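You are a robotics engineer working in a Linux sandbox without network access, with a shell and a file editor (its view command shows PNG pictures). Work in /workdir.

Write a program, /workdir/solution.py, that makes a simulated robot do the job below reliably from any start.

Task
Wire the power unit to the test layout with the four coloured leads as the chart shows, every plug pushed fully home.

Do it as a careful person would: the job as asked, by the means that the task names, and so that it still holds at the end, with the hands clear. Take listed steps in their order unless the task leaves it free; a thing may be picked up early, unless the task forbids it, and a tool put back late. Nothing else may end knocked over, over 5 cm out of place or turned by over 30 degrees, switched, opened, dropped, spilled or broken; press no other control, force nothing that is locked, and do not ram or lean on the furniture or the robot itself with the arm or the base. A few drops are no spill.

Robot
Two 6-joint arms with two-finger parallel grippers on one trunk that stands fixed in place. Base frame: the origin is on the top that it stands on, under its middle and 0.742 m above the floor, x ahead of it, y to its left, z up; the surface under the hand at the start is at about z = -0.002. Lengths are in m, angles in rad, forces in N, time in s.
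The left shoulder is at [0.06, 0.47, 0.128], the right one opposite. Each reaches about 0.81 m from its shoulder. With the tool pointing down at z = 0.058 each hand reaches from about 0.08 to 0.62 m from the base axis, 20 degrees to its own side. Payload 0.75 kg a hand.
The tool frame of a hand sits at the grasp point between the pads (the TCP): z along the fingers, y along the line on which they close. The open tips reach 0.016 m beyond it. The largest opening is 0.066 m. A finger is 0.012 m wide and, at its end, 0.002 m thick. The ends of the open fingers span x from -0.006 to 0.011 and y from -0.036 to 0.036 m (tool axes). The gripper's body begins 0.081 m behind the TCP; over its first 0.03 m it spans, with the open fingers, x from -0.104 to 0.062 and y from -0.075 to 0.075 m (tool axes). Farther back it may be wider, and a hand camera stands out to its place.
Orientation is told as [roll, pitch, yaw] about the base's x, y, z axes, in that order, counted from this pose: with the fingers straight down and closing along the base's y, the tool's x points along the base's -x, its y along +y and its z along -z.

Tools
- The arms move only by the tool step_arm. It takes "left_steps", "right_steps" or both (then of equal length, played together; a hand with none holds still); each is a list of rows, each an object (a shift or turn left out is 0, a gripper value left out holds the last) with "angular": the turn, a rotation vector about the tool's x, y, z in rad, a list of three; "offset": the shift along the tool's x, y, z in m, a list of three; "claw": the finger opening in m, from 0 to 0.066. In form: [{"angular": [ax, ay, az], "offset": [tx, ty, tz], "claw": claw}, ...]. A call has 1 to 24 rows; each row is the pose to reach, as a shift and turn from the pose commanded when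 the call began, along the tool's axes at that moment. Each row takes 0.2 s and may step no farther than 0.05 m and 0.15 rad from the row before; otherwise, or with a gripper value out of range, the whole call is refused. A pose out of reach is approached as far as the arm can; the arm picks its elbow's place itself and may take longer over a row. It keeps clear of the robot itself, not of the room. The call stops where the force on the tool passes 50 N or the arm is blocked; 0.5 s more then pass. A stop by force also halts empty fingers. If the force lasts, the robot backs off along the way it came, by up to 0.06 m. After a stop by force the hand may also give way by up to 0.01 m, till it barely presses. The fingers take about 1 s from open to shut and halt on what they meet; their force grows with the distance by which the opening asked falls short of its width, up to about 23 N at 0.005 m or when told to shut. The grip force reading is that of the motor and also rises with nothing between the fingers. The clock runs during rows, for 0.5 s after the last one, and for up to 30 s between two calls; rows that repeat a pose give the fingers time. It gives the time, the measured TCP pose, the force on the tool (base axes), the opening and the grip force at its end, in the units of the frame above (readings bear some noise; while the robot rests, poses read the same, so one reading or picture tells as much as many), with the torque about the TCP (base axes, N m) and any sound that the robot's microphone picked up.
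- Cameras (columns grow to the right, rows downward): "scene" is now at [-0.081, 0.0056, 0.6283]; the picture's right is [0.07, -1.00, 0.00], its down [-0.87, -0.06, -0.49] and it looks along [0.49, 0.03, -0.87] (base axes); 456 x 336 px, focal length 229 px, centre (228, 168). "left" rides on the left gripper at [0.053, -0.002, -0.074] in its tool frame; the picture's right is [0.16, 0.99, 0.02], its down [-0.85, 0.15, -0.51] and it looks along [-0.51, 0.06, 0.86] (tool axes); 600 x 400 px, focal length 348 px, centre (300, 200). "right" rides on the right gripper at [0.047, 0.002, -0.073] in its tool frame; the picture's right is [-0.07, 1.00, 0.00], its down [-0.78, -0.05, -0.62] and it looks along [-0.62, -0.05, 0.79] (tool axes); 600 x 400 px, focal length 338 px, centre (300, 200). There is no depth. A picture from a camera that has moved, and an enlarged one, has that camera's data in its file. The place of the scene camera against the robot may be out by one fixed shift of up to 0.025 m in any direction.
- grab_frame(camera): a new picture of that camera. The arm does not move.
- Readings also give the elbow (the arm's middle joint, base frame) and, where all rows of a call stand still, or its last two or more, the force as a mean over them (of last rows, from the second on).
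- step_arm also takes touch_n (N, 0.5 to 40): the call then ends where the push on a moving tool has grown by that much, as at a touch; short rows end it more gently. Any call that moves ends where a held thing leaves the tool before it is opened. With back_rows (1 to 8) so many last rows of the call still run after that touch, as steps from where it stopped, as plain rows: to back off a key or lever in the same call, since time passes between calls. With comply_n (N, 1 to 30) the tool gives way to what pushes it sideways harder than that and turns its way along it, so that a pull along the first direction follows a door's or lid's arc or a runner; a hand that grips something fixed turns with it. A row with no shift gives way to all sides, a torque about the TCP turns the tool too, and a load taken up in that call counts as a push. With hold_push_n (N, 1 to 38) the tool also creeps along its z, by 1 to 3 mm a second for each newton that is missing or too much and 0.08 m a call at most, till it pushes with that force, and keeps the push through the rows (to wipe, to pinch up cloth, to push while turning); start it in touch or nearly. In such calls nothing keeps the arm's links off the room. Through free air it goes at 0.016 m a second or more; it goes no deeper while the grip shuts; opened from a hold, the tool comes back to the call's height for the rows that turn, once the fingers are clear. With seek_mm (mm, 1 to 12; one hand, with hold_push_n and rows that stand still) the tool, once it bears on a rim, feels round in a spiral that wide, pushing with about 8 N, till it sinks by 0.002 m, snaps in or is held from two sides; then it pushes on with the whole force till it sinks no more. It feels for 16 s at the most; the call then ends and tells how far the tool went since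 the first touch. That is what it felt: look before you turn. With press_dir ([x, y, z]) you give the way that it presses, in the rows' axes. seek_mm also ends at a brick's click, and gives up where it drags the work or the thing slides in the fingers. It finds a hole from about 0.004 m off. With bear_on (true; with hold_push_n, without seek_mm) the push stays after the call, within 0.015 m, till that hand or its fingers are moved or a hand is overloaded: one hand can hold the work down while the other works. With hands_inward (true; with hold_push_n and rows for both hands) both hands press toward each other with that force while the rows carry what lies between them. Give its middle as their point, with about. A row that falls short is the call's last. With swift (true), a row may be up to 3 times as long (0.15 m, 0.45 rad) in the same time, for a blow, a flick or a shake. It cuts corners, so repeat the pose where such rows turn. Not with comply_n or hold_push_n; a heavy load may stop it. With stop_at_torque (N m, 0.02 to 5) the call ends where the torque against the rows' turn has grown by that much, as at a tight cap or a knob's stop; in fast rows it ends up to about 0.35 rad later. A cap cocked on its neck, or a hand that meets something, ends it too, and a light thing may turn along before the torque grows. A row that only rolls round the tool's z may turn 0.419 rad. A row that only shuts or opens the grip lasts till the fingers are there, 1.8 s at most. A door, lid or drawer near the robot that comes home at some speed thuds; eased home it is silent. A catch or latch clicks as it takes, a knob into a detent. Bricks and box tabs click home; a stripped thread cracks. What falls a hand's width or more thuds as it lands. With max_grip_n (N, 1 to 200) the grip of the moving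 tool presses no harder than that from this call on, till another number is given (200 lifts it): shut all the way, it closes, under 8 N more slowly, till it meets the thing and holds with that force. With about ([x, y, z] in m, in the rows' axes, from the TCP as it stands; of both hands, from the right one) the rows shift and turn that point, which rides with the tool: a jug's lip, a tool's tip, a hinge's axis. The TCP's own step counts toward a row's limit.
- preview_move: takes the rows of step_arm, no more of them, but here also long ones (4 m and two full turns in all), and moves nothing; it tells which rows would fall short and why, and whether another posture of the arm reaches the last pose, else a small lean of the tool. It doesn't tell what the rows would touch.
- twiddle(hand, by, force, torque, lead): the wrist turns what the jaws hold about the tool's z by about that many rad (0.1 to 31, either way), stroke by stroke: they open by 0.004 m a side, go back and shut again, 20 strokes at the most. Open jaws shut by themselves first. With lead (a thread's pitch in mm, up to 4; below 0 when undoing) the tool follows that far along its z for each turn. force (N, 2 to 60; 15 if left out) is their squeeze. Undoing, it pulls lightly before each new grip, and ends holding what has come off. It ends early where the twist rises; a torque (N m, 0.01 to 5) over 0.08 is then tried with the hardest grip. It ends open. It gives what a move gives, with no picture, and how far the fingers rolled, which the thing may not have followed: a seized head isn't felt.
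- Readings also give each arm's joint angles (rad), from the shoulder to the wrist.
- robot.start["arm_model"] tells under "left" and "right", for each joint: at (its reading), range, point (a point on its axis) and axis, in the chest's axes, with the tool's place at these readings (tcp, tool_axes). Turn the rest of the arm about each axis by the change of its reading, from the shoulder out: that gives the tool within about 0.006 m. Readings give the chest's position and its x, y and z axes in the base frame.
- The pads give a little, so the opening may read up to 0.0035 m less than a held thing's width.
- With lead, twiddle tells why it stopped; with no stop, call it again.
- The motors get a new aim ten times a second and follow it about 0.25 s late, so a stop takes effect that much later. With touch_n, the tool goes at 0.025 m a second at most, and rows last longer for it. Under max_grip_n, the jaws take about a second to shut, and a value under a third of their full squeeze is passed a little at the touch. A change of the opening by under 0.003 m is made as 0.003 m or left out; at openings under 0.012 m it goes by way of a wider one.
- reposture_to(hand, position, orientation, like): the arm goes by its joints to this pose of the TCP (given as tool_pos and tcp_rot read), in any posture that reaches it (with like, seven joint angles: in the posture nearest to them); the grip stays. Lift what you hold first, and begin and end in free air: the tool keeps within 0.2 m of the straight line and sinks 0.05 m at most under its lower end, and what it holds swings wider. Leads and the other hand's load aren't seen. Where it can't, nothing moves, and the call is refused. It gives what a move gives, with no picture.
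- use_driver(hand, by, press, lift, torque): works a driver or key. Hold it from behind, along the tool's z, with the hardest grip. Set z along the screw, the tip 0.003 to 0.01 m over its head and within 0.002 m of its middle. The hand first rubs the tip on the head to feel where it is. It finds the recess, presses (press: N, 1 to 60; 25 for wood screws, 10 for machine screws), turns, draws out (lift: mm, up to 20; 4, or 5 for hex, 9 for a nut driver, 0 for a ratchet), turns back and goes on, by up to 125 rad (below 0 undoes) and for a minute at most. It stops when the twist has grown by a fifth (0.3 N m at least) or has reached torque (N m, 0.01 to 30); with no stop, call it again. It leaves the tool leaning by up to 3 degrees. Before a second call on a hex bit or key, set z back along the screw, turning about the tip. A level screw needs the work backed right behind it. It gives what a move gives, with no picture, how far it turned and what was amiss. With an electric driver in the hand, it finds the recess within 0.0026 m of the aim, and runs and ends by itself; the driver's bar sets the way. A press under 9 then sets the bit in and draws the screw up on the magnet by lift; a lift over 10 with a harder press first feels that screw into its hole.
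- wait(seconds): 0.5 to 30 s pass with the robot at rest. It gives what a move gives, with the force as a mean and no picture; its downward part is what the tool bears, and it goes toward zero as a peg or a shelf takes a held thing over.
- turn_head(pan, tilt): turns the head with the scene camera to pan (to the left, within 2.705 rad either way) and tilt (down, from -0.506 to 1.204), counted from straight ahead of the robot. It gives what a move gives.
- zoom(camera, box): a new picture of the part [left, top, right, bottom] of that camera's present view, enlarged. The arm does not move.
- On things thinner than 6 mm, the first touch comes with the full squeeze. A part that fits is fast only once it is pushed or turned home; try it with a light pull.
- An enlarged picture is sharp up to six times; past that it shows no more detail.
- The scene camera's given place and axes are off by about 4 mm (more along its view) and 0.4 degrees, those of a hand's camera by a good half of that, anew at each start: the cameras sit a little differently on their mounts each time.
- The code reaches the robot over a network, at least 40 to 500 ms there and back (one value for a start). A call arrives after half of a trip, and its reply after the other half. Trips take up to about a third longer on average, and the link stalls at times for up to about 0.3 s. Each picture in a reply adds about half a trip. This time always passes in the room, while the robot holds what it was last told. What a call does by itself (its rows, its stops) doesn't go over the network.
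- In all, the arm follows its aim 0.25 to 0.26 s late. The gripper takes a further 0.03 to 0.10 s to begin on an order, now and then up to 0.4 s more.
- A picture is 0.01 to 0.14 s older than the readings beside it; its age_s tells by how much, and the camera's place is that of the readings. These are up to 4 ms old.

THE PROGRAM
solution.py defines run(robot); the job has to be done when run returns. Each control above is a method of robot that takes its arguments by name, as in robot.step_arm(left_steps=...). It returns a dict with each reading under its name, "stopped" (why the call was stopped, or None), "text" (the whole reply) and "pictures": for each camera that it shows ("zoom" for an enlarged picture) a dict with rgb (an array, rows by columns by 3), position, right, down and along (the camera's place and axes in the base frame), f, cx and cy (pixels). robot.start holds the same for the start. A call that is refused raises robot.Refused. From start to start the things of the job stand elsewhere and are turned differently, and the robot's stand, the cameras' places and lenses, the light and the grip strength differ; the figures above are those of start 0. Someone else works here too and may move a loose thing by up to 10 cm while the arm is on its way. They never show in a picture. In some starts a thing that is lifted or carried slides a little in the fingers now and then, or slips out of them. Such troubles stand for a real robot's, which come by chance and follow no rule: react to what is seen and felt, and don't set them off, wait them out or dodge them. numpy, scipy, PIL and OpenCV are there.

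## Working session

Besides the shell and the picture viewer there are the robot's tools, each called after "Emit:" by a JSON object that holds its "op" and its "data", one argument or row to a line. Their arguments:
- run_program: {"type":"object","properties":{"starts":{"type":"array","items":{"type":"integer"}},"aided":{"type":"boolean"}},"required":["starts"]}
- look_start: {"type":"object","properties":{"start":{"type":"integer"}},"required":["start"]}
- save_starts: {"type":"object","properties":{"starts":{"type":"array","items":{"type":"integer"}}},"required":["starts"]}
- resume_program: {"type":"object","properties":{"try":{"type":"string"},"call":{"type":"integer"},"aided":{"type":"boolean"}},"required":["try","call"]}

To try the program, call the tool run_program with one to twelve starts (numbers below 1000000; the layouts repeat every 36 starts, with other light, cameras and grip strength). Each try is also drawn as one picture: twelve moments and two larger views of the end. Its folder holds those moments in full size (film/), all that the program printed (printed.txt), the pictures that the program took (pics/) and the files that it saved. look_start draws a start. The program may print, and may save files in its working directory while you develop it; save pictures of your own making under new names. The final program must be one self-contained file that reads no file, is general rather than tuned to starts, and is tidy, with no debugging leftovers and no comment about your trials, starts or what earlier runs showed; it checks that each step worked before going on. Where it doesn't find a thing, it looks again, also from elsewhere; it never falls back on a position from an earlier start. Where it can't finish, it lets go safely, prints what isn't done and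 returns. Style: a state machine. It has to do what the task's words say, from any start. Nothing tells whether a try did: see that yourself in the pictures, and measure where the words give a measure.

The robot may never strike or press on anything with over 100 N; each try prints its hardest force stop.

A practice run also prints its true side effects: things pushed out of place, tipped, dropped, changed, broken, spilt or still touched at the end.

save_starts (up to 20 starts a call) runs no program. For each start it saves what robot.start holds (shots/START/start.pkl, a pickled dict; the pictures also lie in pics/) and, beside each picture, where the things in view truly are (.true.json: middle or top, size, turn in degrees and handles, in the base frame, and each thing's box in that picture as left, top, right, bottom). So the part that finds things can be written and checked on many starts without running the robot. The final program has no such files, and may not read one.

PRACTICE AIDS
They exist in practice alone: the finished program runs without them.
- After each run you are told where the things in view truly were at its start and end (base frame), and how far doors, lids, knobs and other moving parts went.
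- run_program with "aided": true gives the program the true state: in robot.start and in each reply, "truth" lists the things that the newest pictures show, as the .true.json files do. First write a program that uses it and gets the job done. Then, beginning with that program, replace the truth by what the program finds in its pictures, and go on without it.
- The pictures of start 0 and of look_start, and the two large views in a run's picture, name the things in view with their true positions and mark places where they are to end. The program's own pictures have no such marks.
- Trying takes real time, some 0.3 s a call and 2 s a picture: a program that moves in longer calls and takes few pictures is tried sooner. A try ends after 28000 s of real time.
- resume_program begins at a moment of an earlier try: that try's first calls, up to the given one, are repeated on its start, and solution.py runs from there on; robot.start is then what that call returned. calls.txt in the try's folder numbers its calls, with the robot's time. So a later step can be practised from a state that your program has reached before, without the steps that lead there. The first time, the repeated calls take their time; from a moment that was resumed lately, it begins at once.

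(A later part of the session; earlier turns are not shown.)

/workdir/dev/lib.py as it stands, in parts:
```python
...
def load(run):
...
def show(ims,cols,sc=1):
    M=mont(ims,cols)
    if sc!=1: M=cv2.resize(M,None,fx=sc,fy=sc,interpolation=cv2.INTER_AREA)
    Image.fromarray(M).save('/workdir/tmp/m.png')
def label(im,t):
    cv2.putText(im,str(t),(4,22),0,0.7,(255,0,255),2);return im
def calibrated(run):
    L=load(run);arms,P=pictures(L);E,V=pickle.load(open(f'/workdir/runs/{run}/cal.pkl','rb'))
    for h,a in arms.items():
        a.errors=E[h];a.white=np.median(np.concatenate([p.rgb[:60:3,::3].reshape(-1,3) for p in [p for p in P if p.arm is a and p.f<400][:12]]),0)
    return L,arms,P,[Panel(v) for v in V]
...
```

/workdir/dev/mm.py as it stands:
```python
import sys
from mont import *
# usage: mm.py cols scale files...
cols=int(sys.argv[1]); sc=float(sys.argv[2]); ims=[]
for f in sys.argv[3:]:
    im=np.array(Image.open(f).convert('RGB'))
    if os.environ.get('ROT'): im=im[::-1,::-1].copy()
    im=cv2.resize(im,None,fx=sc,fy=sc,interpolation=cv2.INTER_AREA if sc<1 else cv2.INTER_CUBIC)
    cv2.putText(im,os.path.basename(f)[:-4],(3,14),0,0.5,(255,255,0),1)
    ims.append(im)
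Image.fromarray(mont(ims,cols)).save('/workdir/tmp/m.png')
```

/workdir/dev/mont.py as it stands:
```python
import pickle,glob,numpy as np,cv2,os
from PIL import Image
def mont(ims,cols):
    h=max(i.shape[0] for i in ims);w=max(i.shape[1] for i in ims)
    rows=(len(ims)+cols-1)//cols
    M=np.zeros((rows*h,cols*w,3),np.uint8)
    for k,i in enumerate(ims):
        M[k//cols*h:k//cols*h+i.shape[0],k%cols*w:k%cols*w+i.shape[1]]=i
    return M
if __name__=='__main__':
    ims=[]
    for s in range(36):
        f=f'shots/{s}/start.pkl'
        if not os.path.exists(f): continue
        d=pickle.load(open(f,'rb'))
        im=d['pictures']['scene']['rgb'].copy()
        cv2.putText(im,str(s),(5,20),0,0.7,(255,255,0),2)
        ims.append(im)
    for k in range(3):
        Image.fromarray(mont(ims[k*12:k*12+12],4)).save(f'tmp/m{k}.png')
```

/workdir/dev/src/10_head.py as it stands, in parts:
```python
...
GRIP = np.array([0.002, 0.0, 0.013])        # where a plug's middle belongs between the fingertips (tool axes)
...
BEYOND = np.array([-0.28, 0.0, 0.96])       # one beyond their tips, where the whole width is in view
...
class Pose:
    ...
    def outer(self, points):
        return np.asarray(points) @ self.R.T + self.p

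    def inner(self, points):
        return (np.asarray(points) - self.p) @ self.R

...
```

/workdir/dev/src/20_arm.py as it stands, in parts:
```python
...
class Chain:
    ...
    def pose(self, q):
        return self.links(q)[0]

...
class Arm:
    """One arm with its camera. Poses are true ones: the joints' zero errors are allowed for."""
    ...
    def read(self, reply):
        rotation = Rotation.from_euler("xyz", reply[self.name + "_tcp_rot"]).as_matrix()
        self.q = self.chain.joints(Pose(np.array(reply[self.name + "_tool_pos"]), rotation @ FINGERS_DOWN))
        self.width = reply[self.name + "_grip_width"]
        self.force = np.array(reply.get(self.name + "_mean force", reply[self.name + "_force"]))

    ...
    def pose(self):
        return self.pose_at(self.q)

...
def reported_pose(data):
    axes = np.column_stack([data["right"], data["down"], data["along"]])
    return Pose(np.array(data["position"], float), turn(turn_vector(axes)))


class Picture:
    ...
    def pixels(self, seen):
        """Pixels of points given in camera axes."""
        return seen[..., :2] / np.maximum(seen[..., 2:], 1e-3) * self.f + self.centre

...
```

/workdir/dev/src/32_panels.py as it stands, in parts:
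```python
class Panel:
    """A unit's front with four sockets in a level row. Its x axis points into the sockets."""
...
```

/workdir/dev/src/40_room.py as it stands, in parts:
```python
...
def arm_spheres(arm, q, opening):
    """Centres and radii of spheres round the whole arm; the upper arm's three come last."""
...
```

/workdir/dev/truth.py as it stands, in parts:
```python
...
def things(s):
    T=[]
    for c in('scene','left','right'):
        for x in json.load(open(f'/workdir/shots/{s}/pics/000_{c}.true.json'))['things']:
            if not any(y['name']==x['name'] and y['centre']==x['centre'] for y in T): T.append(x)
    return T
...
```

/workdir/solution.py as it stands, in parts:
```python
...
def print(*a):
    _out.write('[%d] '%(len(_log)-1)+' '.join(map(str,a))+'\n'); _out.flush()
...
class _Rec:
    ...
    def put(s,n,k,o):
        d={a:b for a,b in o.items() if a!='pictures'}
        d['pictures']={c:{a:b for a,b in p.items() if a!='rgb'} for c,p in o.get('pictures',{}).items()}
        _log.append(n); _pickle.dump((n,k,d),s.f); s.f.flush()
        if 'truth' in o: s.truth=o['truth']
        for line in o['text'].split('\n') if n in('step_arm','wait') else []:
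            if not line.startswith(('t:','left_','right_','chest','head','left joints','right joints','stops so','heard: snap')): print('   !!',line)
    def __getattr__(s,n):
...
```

```bash
cd /workdir && cat > dev/v.sh <<'E'
grep -v -e settle -e ' push ' -e ' spot ' -e option -e 'hardest press' -e '== ' /workdir/runs/$1/out.txt | sed 's/  */ /g; s/\[ /[/g; s/ \]/]/g' | cut -c1-170
E
sed -i "s/'stops so','heard: snap')/'stops so','heard: snap','hardest press')/" dev/wrap.txt
cd dev; cat > t9.py <<'E'
from lib import *
L,arms,P,panels=calibrated('013_start0')
a=arms['left']
for i in range(28,38):
    n,k,o=L[i]
    if n=='step_arm':
        a.read(o); c,r=arm_spheres(a,a.q,a.width)
        print(i,list(k),len(list(k.values())[0]),a.q,o['left_elbow'],c[-4:].round(3).tolist(),o['stopped'])
print(L[35][2]['text'])
print(a.errors)
E
python3 t9.py; cat ../runs/013_start0/printed.txt | head -20; ls ../runs/013_start0/film
```

```text
29 ['right_steps'] 18 [ 0.4055 -0.0649  1.5677  0.0781  1.8386  0.4198] [0.097, 0.4539, 0.4309] [[0.097, 0.452, 0.431], [0.043, 0.479, 0.427], [0.048, 0.476, 0.328], [0.054, 0.473, 0.228]] None
30 ['right_steps'] 4 [ 0.4055 -0.0649  1.5677  0.0781  1.8386  0.4198] [0.097, 0.4539, 0.4309] [[0.097, 0.452, 0.431], [0.043, 0.479, 0.427], [0.048, 0.476, 0.328], [0.054, 0.473, 0.228]] None
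31 ['left_steps'] 10 [ 0.802  -0.2589  2.1564 -0.0041  1.2393  0.8725] [0.0468, 0.484, 0.4331] [[0.048, 0.484, 0.433], [0.009, 0.528, 0.418], [0.026, 0.508, 0.321], [0.043, 0.489, 0.225]] None
33 ['left_steps'] 12 [ 0.3762 -0.5526  2.5035  0.3349  0.9823 -0.0735] [-0.0389, 0.509, 0.4151] [[-0.036, 0.514, 0.415], [-0.084, 0.535, 0.383], [-0.036, 0.513, 0.298], [0.012, 0.492, 0.213]] None
35 ['left_steps'] 10 [ 0.2413 -0.8109  2.4292  0.1994  1.3809 -0.3595] [-0.1111, 0.5121, 0.378] [[-0.108, 0.52, 0.378], [-0.148, 0.532, 0.335], [-0.079, 0.511, 0.266], [-0.009, 0.491, 0.197]] stopped in row 7 (left hand): the arm was blocked (upper arm on something outside); the commanded pose is now the measured one
36 ['left_steps'] 2 [ 0.2454 -0.8144  2.4305  0.2075  1.378  -0.3507] [-0.1121, 0.5131, 0.3771] [[-0.109, 0.521, 0.378], [-0.149, 0.533, 0.334], [-0.079, 0.512, 0.265], [-0.01, 0.491, 0.197]] None
37 ['left_steps'] 11 [ 0.391  -0.0844  1.5686  0.0951  1.837   0.4106] [0.091, 0.457, 0.4319] [[0.092, 0.455, 0.432], [0.037, 0.481, 0.427], [0.045, 0.477, 0.327], [0.052, 0.474, 0.228]] None
t: 67.9
left_tool_pos: [0.1981, 0.3961, 0.1697]
left_tcp_rot: [-0.14, -0.201, -0.562]
left_force: [0.4, 0.1, 1.1]
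left_torque: [0.05, 0.07, -0.03]
left_grip_width: 0.0659
left_grasp_force: 0.0
left_joint angles: [0.243, -0.812, 0.0, 2.429, 0.199, 1.381, -0.36]
left_elbow: [-0.1111, 0.5121, 0.378]
right_tool_pos: [0.3278, -0.3399, 0.2599]
right_tcp_rot: [-0.007, 0.194, -0.005]
right_force: [1.0, 1.1, -0.4]
right_torque: [0.01, 0.0, -0.02]
right_grip_width: 0.0659
right_grasp_force: 0.0
right_joint angles: [0.405, -0.084, 0.0, 1.574, 0.073, 1.831, 0.422]
right_elbow: [0.091, -0.4571, 0.432]
left joints allow a turn about the tool's z of: [2.618, -3.316]
the left upper arm leant on something, up to 45 N
chest position: [0.0001, 0.0002, 0.1279]
chest axes: [[1.0, 0.0001, 0.0], [-0.0001, 1.0, 0.0], [0.0, 0.0, 1.0]]
head pan, tilt: [0.07, 1.054]
hardest press of base, trunk or arm so far: 38 N
stops so far: 1
stopped in row 7 (left hand): the arm was blocked (upper arm on something outside); the commanded pose is now the measured one
[ 0.0481  0.0037 -0.0047 -0.0769 -0.0582  0.0183 -0.0022 -0.0001  0.0008 -0.006   0.0044 -0.0002]
00_0s.png
01_40s.png
02_85s.png
03_109s.png
04_167s.png
05_234s.png
06_332s.png
07_455s.png
08_628s.png
09_735s.png
10_861s.png
11_991s.png
```

View /workdir/runs/013_start0/film.png

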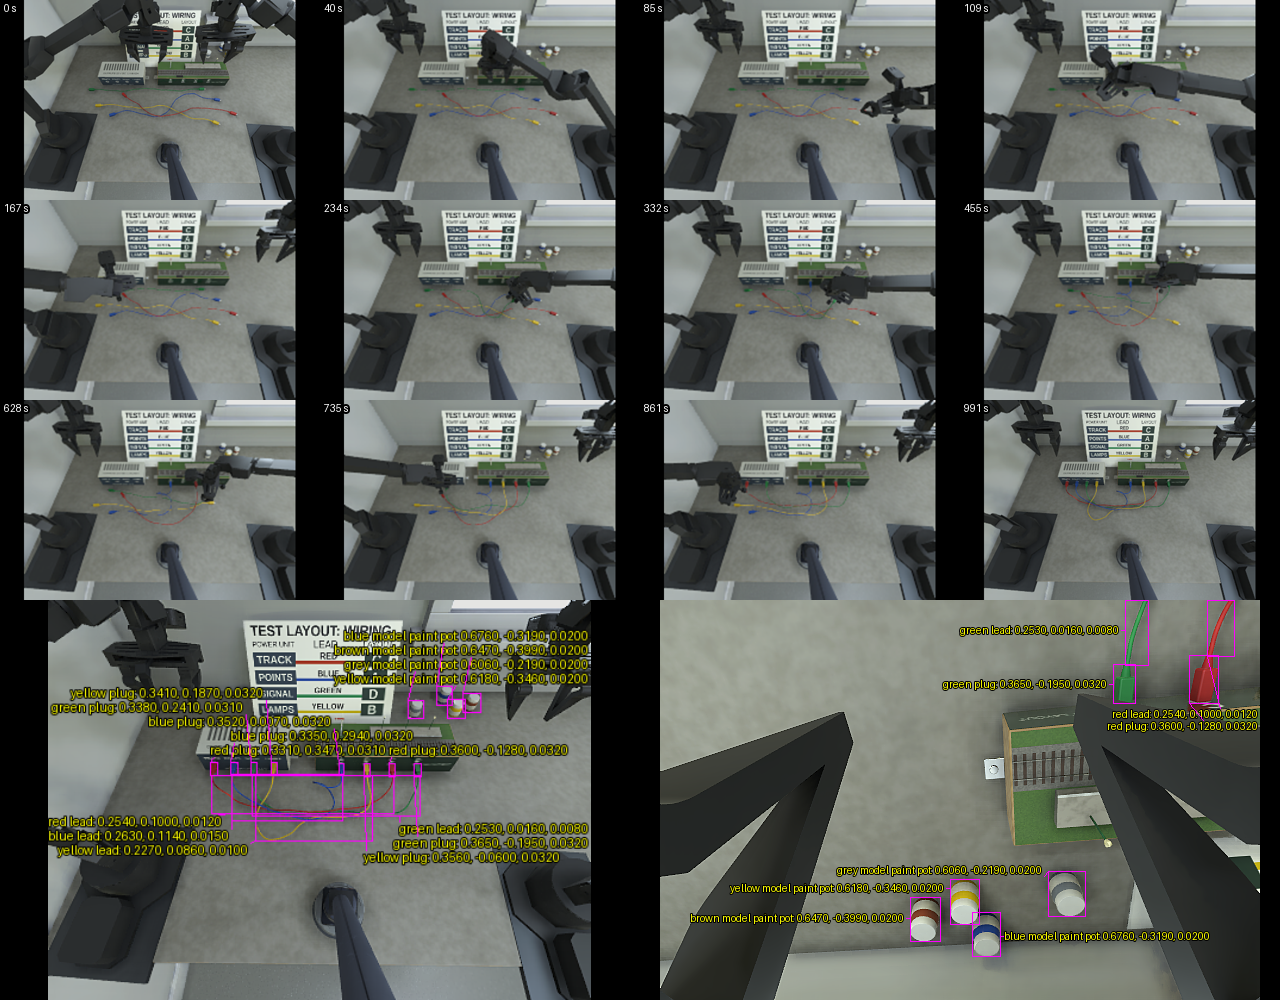

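```bash
cd /workdir && cat dev/truth.py | head -30; cat > solution.py <<'E'
def run(robot):
    for pan, tilt in ((1.0,0.7),(1.6,0.5),(2.3,0.5),(1.6,0.0),(-1.6,0.5),(-2.5,0.5)):
        r=robot.turn_head(pan=pan, tilt=tilt)
        if 'scene' not in r.get('pictures',{}): robot.grab_frame(camera='scene')
E
cd dev; python3 - <<'E'
from truth import *
import numpy as np
for s in range(36):
    try: T=things(s)
    except Exception as e: continue
    t=[t for t in T if 'power' in t['name']][0]
    if s==0: print([ (x['name']) for x in T]); print(t)
E
```

```text
import json,os,numpy as np
def things(s):
    T=[]
    for c in('scene','left','right'):
        for x in json.load(open(f'/workdir/shots/{s}/pics/000_{c}.true.json'))['things']:
            if not any(y['name']==x['name'] and y['centre']==x['centre'] for y in T): T.append(x)
    return T
def plugs(T):
    out=[]
    for x in T:
        if 'plug' in x['name']:
            c=x['name'].split()[0];l=[y for y in T if y['name']==c+' lead'];p=np.array(x['centre']);a=np.nan
            if l:
                e=np.array(l[0]['corners']);e=e[np.argmin(np.linalg.norm(e-p,axis=1))]
                if np.linalg.norm(e-p)<0.027: a=np.arctan2(*(p-e)[1::-1])
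            out.append((c,p,a))
    return out
if __name__=='__main__':
  for s in range(36):
    if s==3: continue
    P=plugs(things(s))
    print(s,' '.join('%s(%.2f,%.2f,%d|%.1f)'%(c[0],p[0],p[1],np.nan_to_num(np.degrees(a)),abs(np.arctan2(0.47-abs(p[1]),p[0]-0.06))+(a*np.sign(p[1]))%(2*np.pi)) for c,p,a in P if not(np.arctan2(0.47-abs(p[1]),p[0]-0.06)+(a*np.sign(p[1]))%(2*np.pi)<2.9 and np.hypot(0.47-abs(p[1]),p[0]-0.06)>0.21)))Traceback (most recent call last):
  File "<stdin>", line 6, in <module>
IndexError: list index out of range
```

Emit:
{"op": "run_program", "data": {
  "starts": [0],
  "aided": true
}}

```text
start 0: the program ran to its end; ended at 13 s after 12 calls; force stops 0; side effects: none; picture: runs/014_start0/film.png
truly, at the start (base frame, m): red lead middle [0.217, -0.02, 0.002]; red plug middle [0.284, 0.25, 0.004], turned 62.0 degrees; red plug middle [0.215, -0.308, 0.004], turned 143.0 degrees; blue lead middle [0.238, 0.021, 0.0]; blue plug middle [0.168, 0.286, 0.004], turned 49.0 degrees; blue plug middle [0.288, -0.24, 0.004], turned 51.0 degrees; green lead middle [0.327, 0.135, 0.0]; green plug middle [0.307, 0.435, 0.004], turned -4.0 degrees; green plug middle [0.35, -0.165, 0.004], turned -175.0 degrees; yellow lead middle [0.21, 0.074, 0.001]; yellow plug middle [0.213, 0.37, 0.004], turned 47.0 degrees; yellow plug middle [0.16, -0.216, 0.004], turned 119.0 degrees; test layout chart middle [0.59, 0.073, 0.125], turned -86.0 degrees
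truly, at the end (base frame, m): red lead middle [0.217, -0.02, 0.002]; red plug middle [0.284, 0.25, 0.004], turned 62.0 degrees; blue lead middle [0.238, 0.021, 0.0]; blue plug middle [0.288, -0.24, 0.004], turned 51.0 degrees; green lead middle [0.327, 0.135, 0.0]; green plug middle [0.307, 0.435, 0.004], turned -4.0 degrees; green plug middle [0.35, -0.165, 0.004], turned -175.0 degrees; yellow lead middle [0.21, 0.074, 0.001]; yellow plug middle [0.213, 0.37, 0.004], turned 47.0 degrees; test layout chart middle [0.59, 0.073, 0.125], turned -86.0 degrees
```

```bash
cd /workdir && ls runs/014_start0/pics/*scene.png; python3 dev/mm.py 3 1 $(ls runs/014_start0/pics/*scene.png | tail -6)
```

```text
runs/014_start0/pics/000_scene.png
runs/014_start0/pics/002_scene.png
runs/014_start0/pics/004_scene.png
runs/014_start0/pics/006_scene.png
runs/014_start0/pics/008_scene.png
runs/014_start0/pics/010_scene.png
runs/014_start0/pics/012_scene.png
```

View /workdir/tmp/m.png

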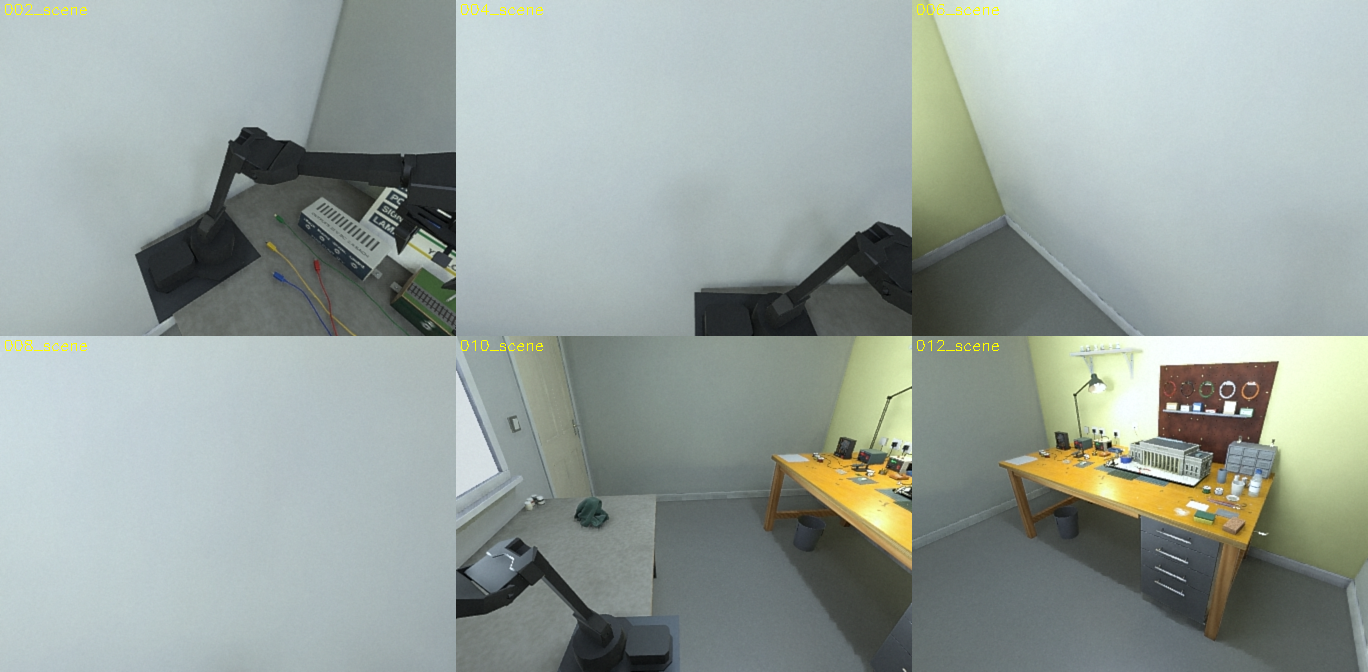

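```bash
cd /workdir/dev; cat > t10.py <<'E'
from lib import *
ims=[]
for run in ['013_start0']+['012_start%d'%s for s in (2,4,8,9,10,14,18,22,28,31)]:
    E,V=pickle.load(open(f'/workdir/runs/{run}/cal.pkl','rb'))
    pan=Panel(V[0])
    f=f'/workdir/runs/{run}/pics/000_scene'
    j=json.load(open(f+'.json'));im=np.array(Image.open(f+'.png').convert('RGB'))
    cam=reported_pose(j)
    x,y=np.meshgrid(np.arange(0.3,-0.5,-0.002),np.arange(0.45,-0.1,-0.002),indexing='ij')
    pts=pan.pose.outer(np.stack([x,y,np.full_like(x,-0.034)],-1))
    c=cam.inner(pts);u=(c[...,:2]/c[...,2:]*j['f']+[j['cx']-.5,j['cy']-.5]).astype(np.float32)
    o=cv2.remap(im,u,None,cv2.INTER_LINEAR)
    o=np.clip(o*(150/np.median(o)),0,255).astype(np.uint8)
    o[::6,int((0.45-0.355)/0.002)]=(255,0,0)
    o[::6,int((0.45-0.0)/0.002)]=(0,255,0)
    ims.append(label(o,run[9:]))
    print(run,V[0],V[1],E['left'][0],E['right'][0], pan.pose.inner([0.06,0.47,0])[1])
show(ims,6)
E
python3 t10.py
```

```text
013_start0 [0.3587 0.2635 0.0325 0.0377 0.0539] [ 0.3733 -0.0993  0.032   0.0395  0.0675] 0.04809604307300594 -0.022417404059323687 0.21766767854177382
012_start2 [0.4124 0.2787 0.0281 0.02   0.0519] [ 0.4192 -0.0838  0.0284  0.0172  0.0654] -0.0001203075630734846 -0.016443703913336653 0.19834752004297343
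012_start4 [0.3671 0.3066 0.026  0.1205 0.0512] [ 0.4104 -0.0523  0.026   0.1177  0.0643] -0.03677893421910092 0.001881270327388542 0.19914145912956308
012_start8 [ 0.405   0.2859  0.0302 -0.1022  0.0503] [ 0.3934 -0.0834  0.0288 -0.123   0.0636] -4.4020654452289676e-08 -2.106287470505154e-08 0.14789705935984881
012_start9 [ 0.404   0.2661  0.0322 -0.0497  0.051 ] [ 0.4002 -0.0935  0.0294 -0.0447  0.0642] -1.4774225256732976e-08 1.2608904353150254e-08 0.1865324609703141
012_start10 [0.4028 0.2913 0.0302 0.0358 0.0521] [ 0.4167 -0.0719  0.03    0.0377  0.0656] -0.0033921895426899493 0.014758824906790804 0.19086912884937512
012_start14 [ 0.378   0.3136  0.0268 -0.0423  0.0539] [ 0.3623 -0.0476  0.0267 -0.0444  0.0679] -0.0037050847123513836 -0.00435533577331585 0.14279598688282258
012_start18 [ 0.3769  0.3454  0.0287 -0.0148  0.0536] [ 0.3708 -0.0157  0.0291 -0.0188  0.0672] -0.019113798948088304 -0.001938231020861667 0.11991455125473316
012_start22 [ 0.3957  0.3149  0.0252 -0.0414  0.0533] [ 0.3841 -0.0438  0.0243 -0.0371  0.0668] -0.013526512911472107 0.003547137313222839 0.14103564163274818
012_start28 [ 0.4274  0.2039  0.0304 -0.0614  0.0521] [ 0.4126 -0.1715  0.0307 -0.0927  0.0656] -3.082604839103513e-09 -2.5284849106061805e-08 0.24302458258609785
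012_start31 [0.3611 0.3557 0.0302 0.0284 0.0539] [ 0.3695 -0.0021  0.0323  0.0354  0.0677] -0.006154236725752556 -0.0047718494568876665 0.12284204054170725
```

View /workdir/tmp/m.png

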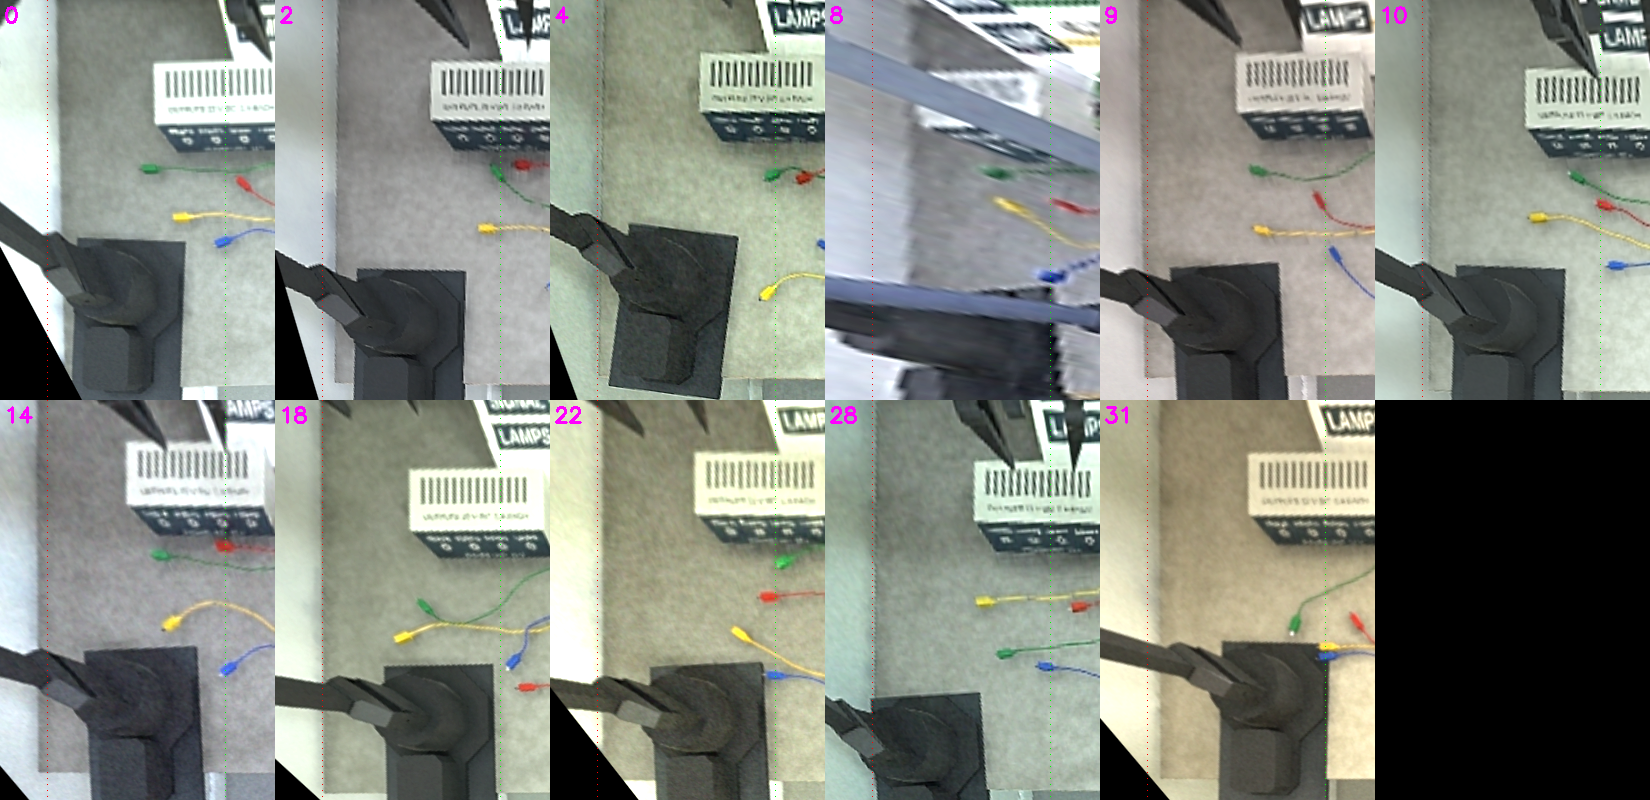

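```bash
cd /workdir; sh dev/v.sh 013_start0 | tail -n +28 | grep -v -e ' seen ' | cut -c1-110
```

```text
[211] both green [274.5 -127.8 4.9] ypr [-34. 1.5 -0.3] w 12.89 m 0.66 bench -0.0017
[216] shut 0.0119 [0.33 0.04 0.91]
[218] held green [2.6 -0.4 -2.9] ypr [1.1 23.6 0.7] w 12.91 m 1.00
[221] held green [2.2 -0.3 -2.1] ypr [1. 23.8 0.4] w 12.91 m 0.97
[221] hole 0.76 [-0. -0.2 -0.2]
[233] held green [2.1 -0.4 -1.8] ypr [0.6 24. 0.2] w 12.91 m 0.95
[233] PUSHED 0 False [-9.1 -3.9 0.3] 0.2
[237] held green [2. -0.3 -1.5] ypr [0.7 24.5 0.1] w 12.91 m 0.92
[237] hole 0.93 [0. 0.3 -0.5]
[254] held green [1.9 -0.3 -1.7] ypr [0.5 24.8 0.4] w 12.91 m 0.90
[254] PUSHED 1 True [-0. -0.4 0.2] 0.2
[258] seat green [0.4 0.2 0.1] 0.99
[276] both red [210.8 -312. 4.9] ypr [-111.2 -0.5 0.7] w 12.80 m 0.73 bench -0.0017
[281] shut 0.0119 [-0.35 0.12 1.02]
[283] held red [4.9 -0.3 -2.8] ypr [0.4 22.3 0.2] w 12.91 m 0.94
[286] held red [4.7 -0.4 -2.6] ypr [0.2 20.1 0.] w 12.91 m 0.99
[286] hole 0.58 [0. 0.2 -0.3]
[298] held red [4.8 -0.3 -2.8] ypr [0.4 19.7 0.4] w 12.91 m 0.96
[298] PUSHED 0 False [-9.6 3.2 2.6] 0.2
[302] held red [5. -0.4 -3.3] ypr [0.2 19.1 0.4] w 12.91 m 0.97
[302] hole 0.93 [0. 0.1 -0.1]
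[317] held red [4.9 -0.3 -3.4] ypr [0.9 19.8 1.2] w 12.91 m 0.97
[317] PUSHED 1 True [0.4 -0.1 0.2] -0.4
[321] seat red [0. 0.2 0.1] 1.0
[338] approach: the yellow plug does not lie as it did
[357] approach: the yellow plug does not lie as it did
[376] approach: the yellow plug does not lie as it did
[390] drag [0.1735 -0.1747 0.0143] [0.2706 -0.1647 0.0427]
[395] shut 0.0022 [-0.67 -0.18 7.06]
[418] both yellow [264.8 -211.8 4.1] ypr [-89. 0.4 -0.3] w 13.05 m 0.74 bench -0.0017
[423] shut 0.0119 [0. 0.1 0.64]
[425] held yellow [3.2 -0.4 -2.9] ypr [0.4 20.2 -0.2] w 12.91 m 0.87
[428] held yellow [2.7 -0.4 -2.1] ypr [0.3 19.4 0.4] w 12.91 m 0.99
[428] hole 0.92 [0. 0.2 -0.5]
[438] held yellow [2.7 -0.4 -2.] ypr [0.5 19.1 0.3] w 12.91 m 0.85
[438] PUSHED 0 True [0. -0.2 0.7] 0.0
[442] seat yellow [-0.1 -0. 0.1] 1.0
[463] both green [316.9 321.9 4.5] ypr [85.4 0.1 0.2] w 12.95 m 1.00 bench -0.0017
[466] shut 0.0133 [-0.76 -0.75 4.08]
[468] held green [1. -0.1 -3.] ypr [0.2 22.8 1.6] w 12.93 m 0.95
[471] held green [0.8 -0.2 -2.4] ypr [0.5 22.1 2.4] w 12.93 m 0.87
[471] hole 0.55 [0. -0.5 0.2]
[485] held green [0.5 -0.2 -2.2] ypr [0.9 22.8 2.6] w 12.93 m 0.83
[485] PUSHED 0 True [-1.4 -0.2 0.8] 0.0
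[489] seat green [-0.4 -0.4 0.] 0.99
[510] both red [289.7 255.8 6.4] ypr [36.9 0.2 0.2] w 12.93 m 1.00 bench -0.0017
[515] shut 0.0119 [-0.06 -0.4 1.53]
[517] held red [2. -0.3 -2.] ypr [0. 29.8 -0.8] w 12.93 m 0.97
[520] held red [2.2 -0.3 -2.3] ypr [0.2 24.7 -0.1] w 12.93 m 0.84
[520] hole 0.44 [-0. -2. 0.3]
[522] held red [2.1 -0.3 -2.2] ypr [0.2 24.6 -0.3] w 12.93 m 0.84
[522] hole 0.94 [0. -1.3 0.1]
[539] held red [1.6 -0.3 -1.2] ypr [0.4 20.7 0.] w 12.93 m 0.77
[539] PUSHED 0 True [-0.4 0.3 0.6] -1.4
[543] seat red [-0. -0.3 0.] 0.99
[562] both yellow [224.1 375. 5.2] ypr [90.4 2.1 -0.] w 13.13 m 1.00 bench -0.0017
[566] shut 0.0119 [0.18 -0.39 0.86]
[568] held yellow [1.8 -0.2 -1.] ypr [0.7 21.3 -0.5] w 12.94 m 0.92
[571] held yellow [1.2 -0.3 0.4] ypr [0.9 22. -0.3] w 12.94 m 0.82
[571] hole 0.86 [0. -0.1 0.7]
[586] held yellow [1. -0.3 0.6] ypr [1. 21.9 -0.1] w 12.94 m 0.77
[586] PUSHED 0 True [-0.6 0.4 1.1] -1.8
[590] seat yellow [-0. -0.5 0.] 0.99
[608] both blue [187.1 281.8 3.2] ypr [81.5 -1. -0.3] w 13.06 m 0.96 bench -0.0017
[611] shut 0.0119 [2. -1.3 2.98]
[613] held blue [1.4 -0.2 0.5] ypr [-0.5 21.8 0.2] w 12.95 m 0.91
[616] held blue [1.1 -0.4 0.5] ypr [0.2 16.7 0.1] w 12.95 m 0.81
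[616] hole 0.74 [0. -0.8 1.]
[618] held blue [1.3 -0.3 0.1] ypr [0.1 15.6 0.4] w 12.95 m 0.82
[618] hole 0.95 [0. -0.8 1.3]
[628] held blue [1.3 -0.4 -0.1] ypr [0.6 15.8 0.6] w 12.95 m 0.82
[628] PUSHED 0 True [2. 0.3 -0.9] -2.4
[632] seat blue [-0.5 -0.1 0.] 1.0
[635] seat yellow [1. -0.3 0.] 1.0
[637] seat green [0.4 -0.1 -0.] 1.0
[639] seat blue [-0.1 -0.1 0.] 1.0
[641] seat red [0.8 -0.4 -0.] 1.0
[645] seat green [-0. 0.6 0.] 0.97
[647] seat red [-0.3 0.5 -0.] 1.0
[649] seat yellow [-0.3 0. 0.] 0.99
[651] seat blue [-0.5 0.2 0.1] 0.99
[652] All four leads are wired as the chart shows.
[652] cpu 30.100636463
```

```bash
cd /workdir; grep -v 'hardest' runs/013_start0/out.txt | sed 's/  */ /g; s/\[ /[/g; s/ \]/]/g' | awk -F'[][]' '($2>=221 && $2<=254) || ($2>=286&&$2<=297) || ($2>=618 && $2<=628)' | cut -c1-100
```

```text
[221] held green [2.2 -0.3 -2.1] ypr [1. 23.8 0.4] w 12.91 m 0.97
[221] hole 0.76 [-0. -0.2 -0.2]
[221] == push_home right ('green', 'test layout')
[222] settle [0.4 0.2 0.3] [-1. 0. 1.]
[223] settle [0.8 0.4 1.3] [-2. -1. -1.]
[224] settle [-0.1 -0.6 -0.4] [-2. -2. -0.]
[225] settle [-0.5 -1. -0.5] [1. 1. -0.]
[226] push 0 [-1.8 -0.4 0.2] [-1. -0. -0.] None
[227] push 2 [0.3 -3.2 -0.1] [-2. 0. -1.] None
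[228] push 4 [0.3 -3.4 -0.1] [-6. -1. -0.] None
[229] push 6 [0.3 -3.4 0.] [-9. -1. -1.] None
[230] push 8 [0.3 -3.5 0.] [-10. -1. -0.] None
[231] push 10 [0.3 -3.6 -0.1] [-13. -0. 1.] None
[233] held green [2.1 -0.4 -1.8] ypr [0.6 24. 0.2] w 12.91 m 0.95
[233] PUSHED 0 False [-9.1 -3.9 0.3] 0.2
[234] settle [-1.6 3. 0.9] [2. 1. -1.]
[235] settle [0.6 1.2 1.1] [0. -1. 0.]
[235] == line_up right ('green', 'test layout')
[237] held green [2. -0.3 -1.5] ypr [0.7 24.5 0.1] w 12.91 m 0.92
[237] hole 0.93 [0. 0.3 -0.5]
[237] == push_home right ('green', 'test layout')
[238] settle [2.3 -0.6 -1.1] [-2. -2. -0.]
[239] settle [0.2 -0. 1.1] [-2. -1. 1.]
[240] settle [-1.1 -0.2 -0.7] [-1. -2. -1.]
[241] settle [-1.5 0.3 -0.6] [2. 2. -1.]
[242] push 0 [-1.5 -0.4 0.6] [0. 0. -0.] None
[243] push 2 [-1.5 -0.6 0.4] [-0. 0. -1.] None
[244] push 4 [0.8 -2.1 1.] [-2. -0. -1.] None
[245] push 6 [0.9 -2.1 0.9] [-4. -0. -2.] None
[246] push 8 [1.3 -1.1 0.7] [-5. 1. -5.] None
[247] push 10 [1.6 -1.2 0.8] [-6. 1. -5.] None
[248] push 12 [2.8 -1. 0.7] [-7. 2. -6.] None
[249] push 12 [3.9 -1.1 0.5] [-11. 0. -5.] None
[250] push 12 [4.9 -1.1 0.7] [-14. -2. -2.] None
[251] push 12 [9. -1.2 0.6] [-15. -2. -0.] snap
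[252] push 12 [9.2 -1. 0.3] [-25. -8. 7.] None
[254] held green [1.9 -0.3 -1.7] ypr [0.5 24.8 0.4] w 12.91 m 0.90
[254] PUSHED 1 True [-0. -0.4 0.2] 0.2
[254] == release right ('green', 'test layout')
[286] held red [4.7 -0.4 -2.6] ypr [0.2 20.1 0.] w 12.91 m 0.99
[286] hole 0.58 [0. 0.2 -0.3]
[286] == push_home right ('red', 'test layout')
[287] settle [-0.9 0.5 0.1] [-1. -0. 1.]
[288] settle [1.4 2.1 1.9] [-1. -1. 0.]
[289] settle [-0.2 -0.8 0.6] [-0. -2. -1.]
[290] settle [0.5 0.2 -0.2] [-1. -1. -0.]
[291] push 0 [-0.6 1.7 3.1] [-2. -2. -0.] None
[292] push 2 [-0.5 2.6 3.] [-7. -3. 1.] None
[293] push 4 [-0.5 2.5 3.] [-9. -2. 1.] None
[294] push 6 [-0.5 2.4 2.9] [-12. -4. 2.] None
[295] push 8 [-0.5 2.4 2.9] [-13. -4. 3.] None
[296] push 10 [-0.5 2.2 2.8] [-17. -3. 2.] None
[618] held blue [1.3 -0.3 0.1] ypr [0.1 15.6 0.4] w 12.95 m 0.82
[618] hole 0.95 [0. -0.8 1.3]
[618] == push_home left ('blue', 'power unit')
[619] settle [-0.1 -0. 0.8] [-2. 0. -1.]
[620] settle [-0.1 -0.1 0.2] [-1. -0. 0.]
[621] push 0 [-0.4 0.5 0.3] [-2. 1. -0.] None
[622] push 2 [2.4 0. -0.4] [-2. 0. -1.] None
[623] push 4 [5.4 -0.1 -0.2] [-6. 1. 0.] None
[624] push 6 [7.4 -0.3 -0.5] [-8. 1. 1.] None
[625] push 8 [11. -0.3 -0.4] [-9. 1. -1.] snap
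[626] push 10 [10.9 -0.7 -0.5] [-16. 2. 5.] None
[628] held blue [1.3 -0.4 -0.1] ypr [0.6 15.8 0.6] w 12.95 m 0.82
[628] PUSHED 0 True [2. 0.3 -0.9] -2.4
[628] == release left ('blue', 'power unit')
```

```bash
cd /workdir; cat > dev/pp.py <<'E'
import sys
from lib import *
run=sys.argv[1];cols=int(sys.argv[2]);sc=float(sys.argv[3]);want=[int(x) for x in sys.argv[4:]]
L=load(run);ims=[]
for i in want:
    for c,p in L[i][2]['pictures'].items():
        ims.append(label(np.ascontiguousarray(p['rgb'][::-1,::-1]),i))
show(ims,cols,sc)
E
cd dev; python3 pp.py 013_start0 4 0.66 121 127 130 132 159 209 211 233 338 468 520 628
```

```text
(no output)
```

View /workdir/tmp/m.png

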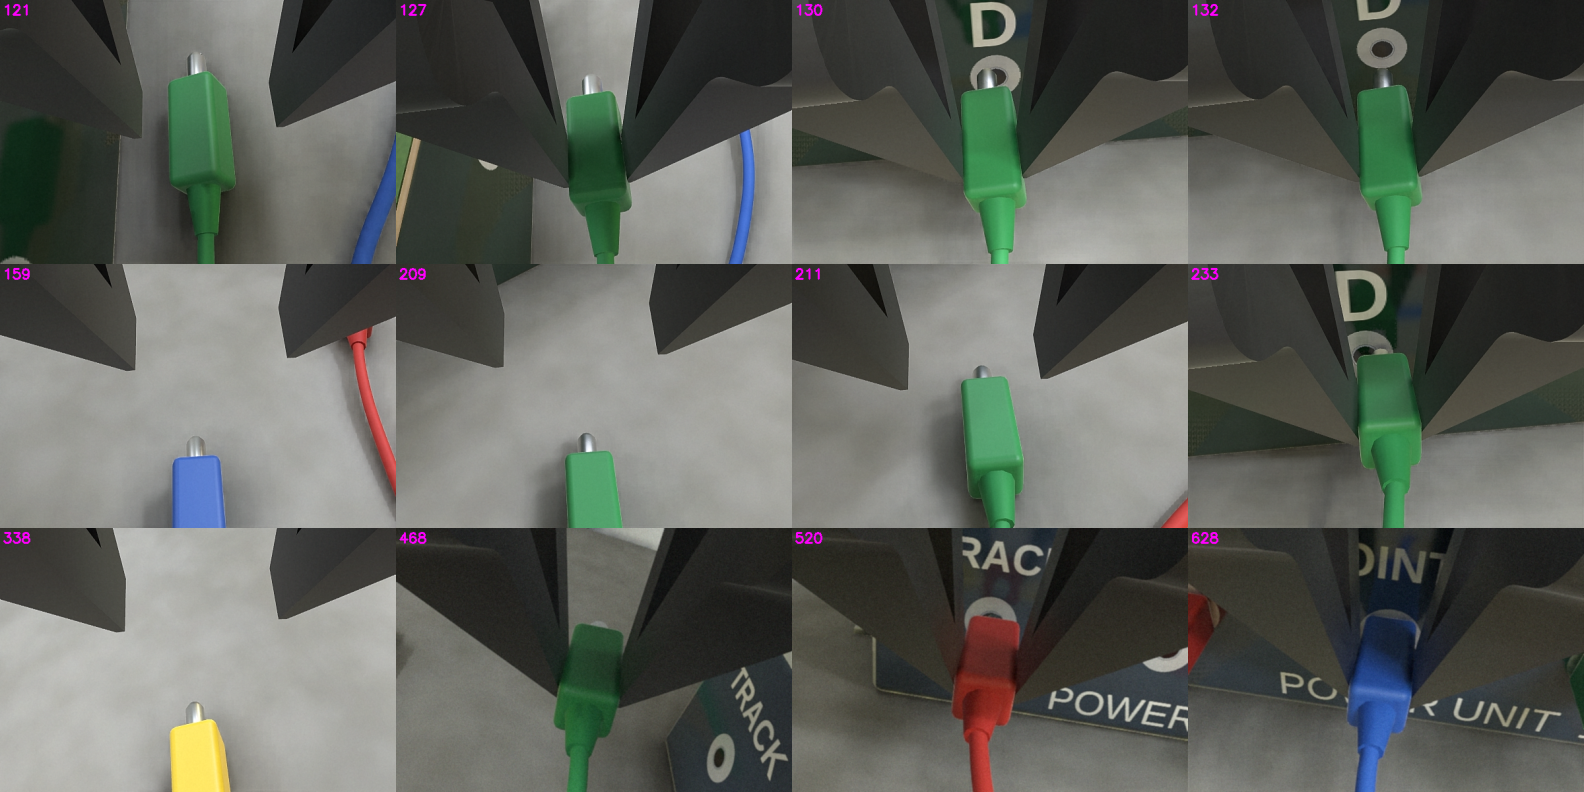

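```bash
cd /workdir/dev; python3 - <<'E'
from lib import *
L=load('013_start0')
for h,r in (('right',range(122,138)),('right',range(165,172)),('left',range(464,474))):
  for i in r:
    n,k,o=L[i]
    if n=='step_arm': print(i,o['t'],[x.get('claw') for x in list(k.values())[0]][:2],o[h+'_grip_width'],o[h+'_grasp_force'],o[h+'_force'],o[h+'_tool_pos'])
E
sh v.sh 013_start9 | grep -v -e ' seen ' | cut -c1-110 | awk '!/does not lie/ || !s[$4]++' | head -90
```

```text
122 209.4 [None, None] 0.027 0.1 [-1.0, 0.0, 1.1] [0.3323, -0.1577, 0.0338]
123 210.6 [None, None] 0.027 0.0 [0.5, -0.2, 0.8] [0.3321, -0.1587, 0.0338]
124 212.0 [None, None] 0.0274 0.7 [-3.4, -1.3, 6.8] [0.3358, -0.1572, 0.0206]
125 213.5 [0.0, None] 0.0133 23.2 [-1.1, -0.2, 4.7] [0.3378, -0.1571, 0.0216]
126 215.4 [None, None] 0.013 22.9 [0.8, -0.2, -2.3] [0.3142, -0.1639, 0.0717]
128 220.4 [None, None] 0.0126 23.1 [1.4, 1.5, -1.5] [0.315, -0.1865, 0.0858]
129 222.1 [None, None] 0.0126 23.2 [0.3, -1.1, 0.9] [0.3348, -0.1865, 0.0521]
131 224.2 [None, None] 0.0126 22.8 [-1.4, -1.2, -0.7] [0.333, -0.1897, 0.0489]
133 226.1 [None, None] 0.0126 22.9 [0.3, 0.4, -1.6] [0.3136, -0.1947, 0.0832]
134 229.7 [None, None] 0.0126 22.5 [-0.2, -1.8, -0.1] [0.2714, -0.1142, 0.0895]
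135 231.5 [None, None] 0.0126 23.2 [0.0, 0.3, 0.2] [0.2723, -0.109, 0.0447]
136 233.0 [None, None] 0.0122 23.4 [-0.9, -0.7, 4.9] [0.2693, -0.1138, 0.0226]
137 234.1 [None, None] 0.0122 22.7 [0.5, -0.5, 3.9] [0.2694, -0.1138, 0.0227]
165 272.4 [None, None] 0.027 0.1 [0.3, 0.4, 1.4] [0.2865, -0.231, 0.0149]
166 273.8 [0.0, None] 0.0119 22.6 [0.7, -0.2, 0.8] [0.2869, -0.2313, 0.0144]
167 275.7 [None, None] 0.0119 22.5 [-0.9, -0.2, -1.8] [0.2853, -0.2348, 0.0729]
169 280.1 [None, None] 0.0119 23.1 [-0.3, -2.7, -0.5] [0.3043, 0.0106, 0.0945]
170 281.8 [None, None] 0.0119 22.4 [-0.3, -0.4, 0.3] [0.3151, 0.0178, 0.0571]
464 722.7 [None, None] 0.027 0.0 [-0.2, -1.1, 1.0] [0.2999, 0.3355, 0.0328]
465 724.0 [None, None] 0.027 0.0 [-0.6, -0.2, 2.4] [0.3034, 0.3354, 0.0188]
466 725.5 [0.0, None] 0.0133 23.7 [-1.3, -0.2, 5.2] [0.3036, 0.3366, 0.0188]
467 727.4 [None, None] 0.0122 23.0 [-0.4, 0.6, -1.7] [0.2846, 0.3373, 0.0759]
469 731.6 [None, None] 0.0119 23.1 [1.1, -0.9, -0.5] [0.2995, 0.255, 0.0815]
470 733.3 [None, None] 0.0119 23.0 [0.3, -0.1, 1.3] [0.3173, 0.2504, 0.0491]
472 734.8 [None, None] 0.0119 22.6 [0.0, 0.7, 1.3] [0.3225, 0.2567, 0.0423]
473 736.0 [None, None] 0.0119 22.8 [-1.6, 1.5, -0.3] [0.3245, 0.2587, 0.0398]
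[56] CAL 0.00035484782160651664 [43, 33] [0.4074 0.2722 0.0305 -0.0352 0.0511 0.396 -0.0904 0.0294 -0.0345 0.0
[63] labels [0 1 2 3] [0.88 0.97 0.96 0.98] [0.07 0.18 0.15 0.18]
[71] labels [2 0 3 1] [0.98 0.97 0.99 0.91] [0.64 -0.11 0.69 0.68]
[89] approach: the green plug does not lie as it did
[132] approach: the red plug does not lie as it did
[174] approach: the yellow plug does not lie as it did
[212] approach: the blue plug does not lie as it did
[332] drag [0.3162 -0.1274 0.012] [0.2838 -0.2501 0.0407]
[338] shut 0.0018 [-4.38 -4.79 12.14]
[424] drag [0.2614 -0.2378 0.012] [0.2164 -0.1893 0.0406]
[429] shut 0.0018 [0.73 0.34 8.89]
[516] drag [0.1782 -0.1478 0.012] [0.2312 -0.0881 0.0403]
[521] shut 0.0017 [0.33 -0.62 7.67]
[546] drag [0.1104 -0.2418 0.012] [0.1914 -0.1594 0.0405]
[551] shut 0.0017 [-0.29 -2.1 7.91]
[598] both blue [206.8 -204.2 2.7] ypr [-67.6 0.5 -0.3] w 12.36 m 0.98 bench -0.004
[601] shut 0.0112 [-2.39 0.04 7.74]
[603] held blue [2.9 -0.3 -2.4] ypr [0.9 22.2 0.2] w 12.36 m 0.86
[606] held blue [2.1 -0.2 -1.3] ypr [0.3 22.5 0.2] w 12.36 m 0.94
[606] hole 0.34 [-0. -1.7 -1.3]
[619] held blue [1.9 -0.2 -0.9] ypr [0.1 22.4 0.3] w 12.36 m 0.88
[619] PUSHED 0 True [0.9 0.2 -0.5] 0.0
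[623] seat blue [-0.6 0. 0.] 1.0
[637] drag [0.2505 -0.1068 0.012] [0.0836 -0.17 0.04]
[642] shut 0.0016 [0.11 -1.72 7.95]
[706] drag [0.2942 -0.2461 0.012] [0.2829 -0.1562 0.0403]
[712] shut 0.002 [-6.24 -3.14 16.33]
[789] drag [0.2331 -0.2149 0.012] [0.2698 -0.1489 0.0403]
[794] shut 0.0016 [-0.93 -0.14 6.98]
[878] drag [0.0654 -0.1781 0.012] [0.2444 -0.1474 0.0401]
[883] shut 0.0017 [1.12 -6.26 13.52]
[963] drag [0.2544 -0.0533 0.012] [0.1596 -0.3258 0.041]
[968] shut 0.0022 [-2.95 -2.7 9.18]
[1052] drag [0.2558 -0.2311 0.012] [0.2959 -0.1303 0.0402]
[1058] shut 0.0022 [-4.19 -1.81 11.51]
[1147] drag [0.1658 -0.2144 0.012] [0.2851 -0.165 0.0399]
[1152] shut 0.0016 [-0.65 -0.62 8.2]
[1254] drag [0.2975 -0.2374 0.012] [0.1149 -0.2158 0.0409]
[1260] shut 0.0022 [-2.74 -0.39 10.27]
[1281] drag [0.1236 -0.1566 0.012] [0.3212 -0.2053 0.0396]
[1286] shut 0.0013 [-0.08 -0.39 7.58]
[1382] drag [0.2497 -0.158 0.012] [0.3433 -0.0616 0.0402]
[1387] shut 0.0014 [-1.13 -3.46 10.25]
[1442] Not done: the red lead is not plugged into the power unit.
[1442] Not done: the blue lead is not plugged into the power unit.
[1442] Not done: the green lead is not plugged into the power unit.
[1442] Not done: the yellow lead is not plugged into the power unit.
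[1442] Not done: the red lead is not plugged into the test layout.
[1442] Not done: the green lead is not plugged into the test layout.
[1442] Not done: the yellow lead is not plugged into the test layout.
[1442] cpu 90.155160518
```

```bash
cd /workdir/dev; python3 - <<'E'
from lib import *
R=[]
for s in range(36):
    if s==3: continue
    st=pickle.load(open(f'/workdir/shots/{s}/start.pkl','rb'))
    class F: start=st
    for h in('left','right'):
        a=Arm(F,h);m=a.mount
        def row(p): return a.lens.pixels(m.inner(p))[1]
        tail=np.array([0.026*np.cos(.38),0,-0.026*np.sin(.38)])
        R.append([*m.p,np.degrees(np.arctan2(m.R[0,2],m.R[2,2])),a.lens.f,row(GRIP+tail),row(GRIP+tail+[0,0,.028]),row(GRIP+tail+[-.008,0,.028]),row(m.p+BEYOND),row(m.p+0.17*np.array([-.42,0,.9])+[.026,0,0])])
R=np.array(R);print(R.min(0));print(np.median(R,0));print(R.max(0))
E
```

```text
[  0.0444  -0.0083  -0.0764 -39.9914 285.9     48.5214  18.9608  50.0356  44.7942  46.7682]
[  0.0511  -0.0012  -0.0733 -34.4135 320.2    105.7174  77.9184 103.1981  91.9558  93.4958]
[  0.0573   0.0071  -0.0683 -29.9806 360.1    152.4918 124.137  144.6991 126.7402 128.1891]
```

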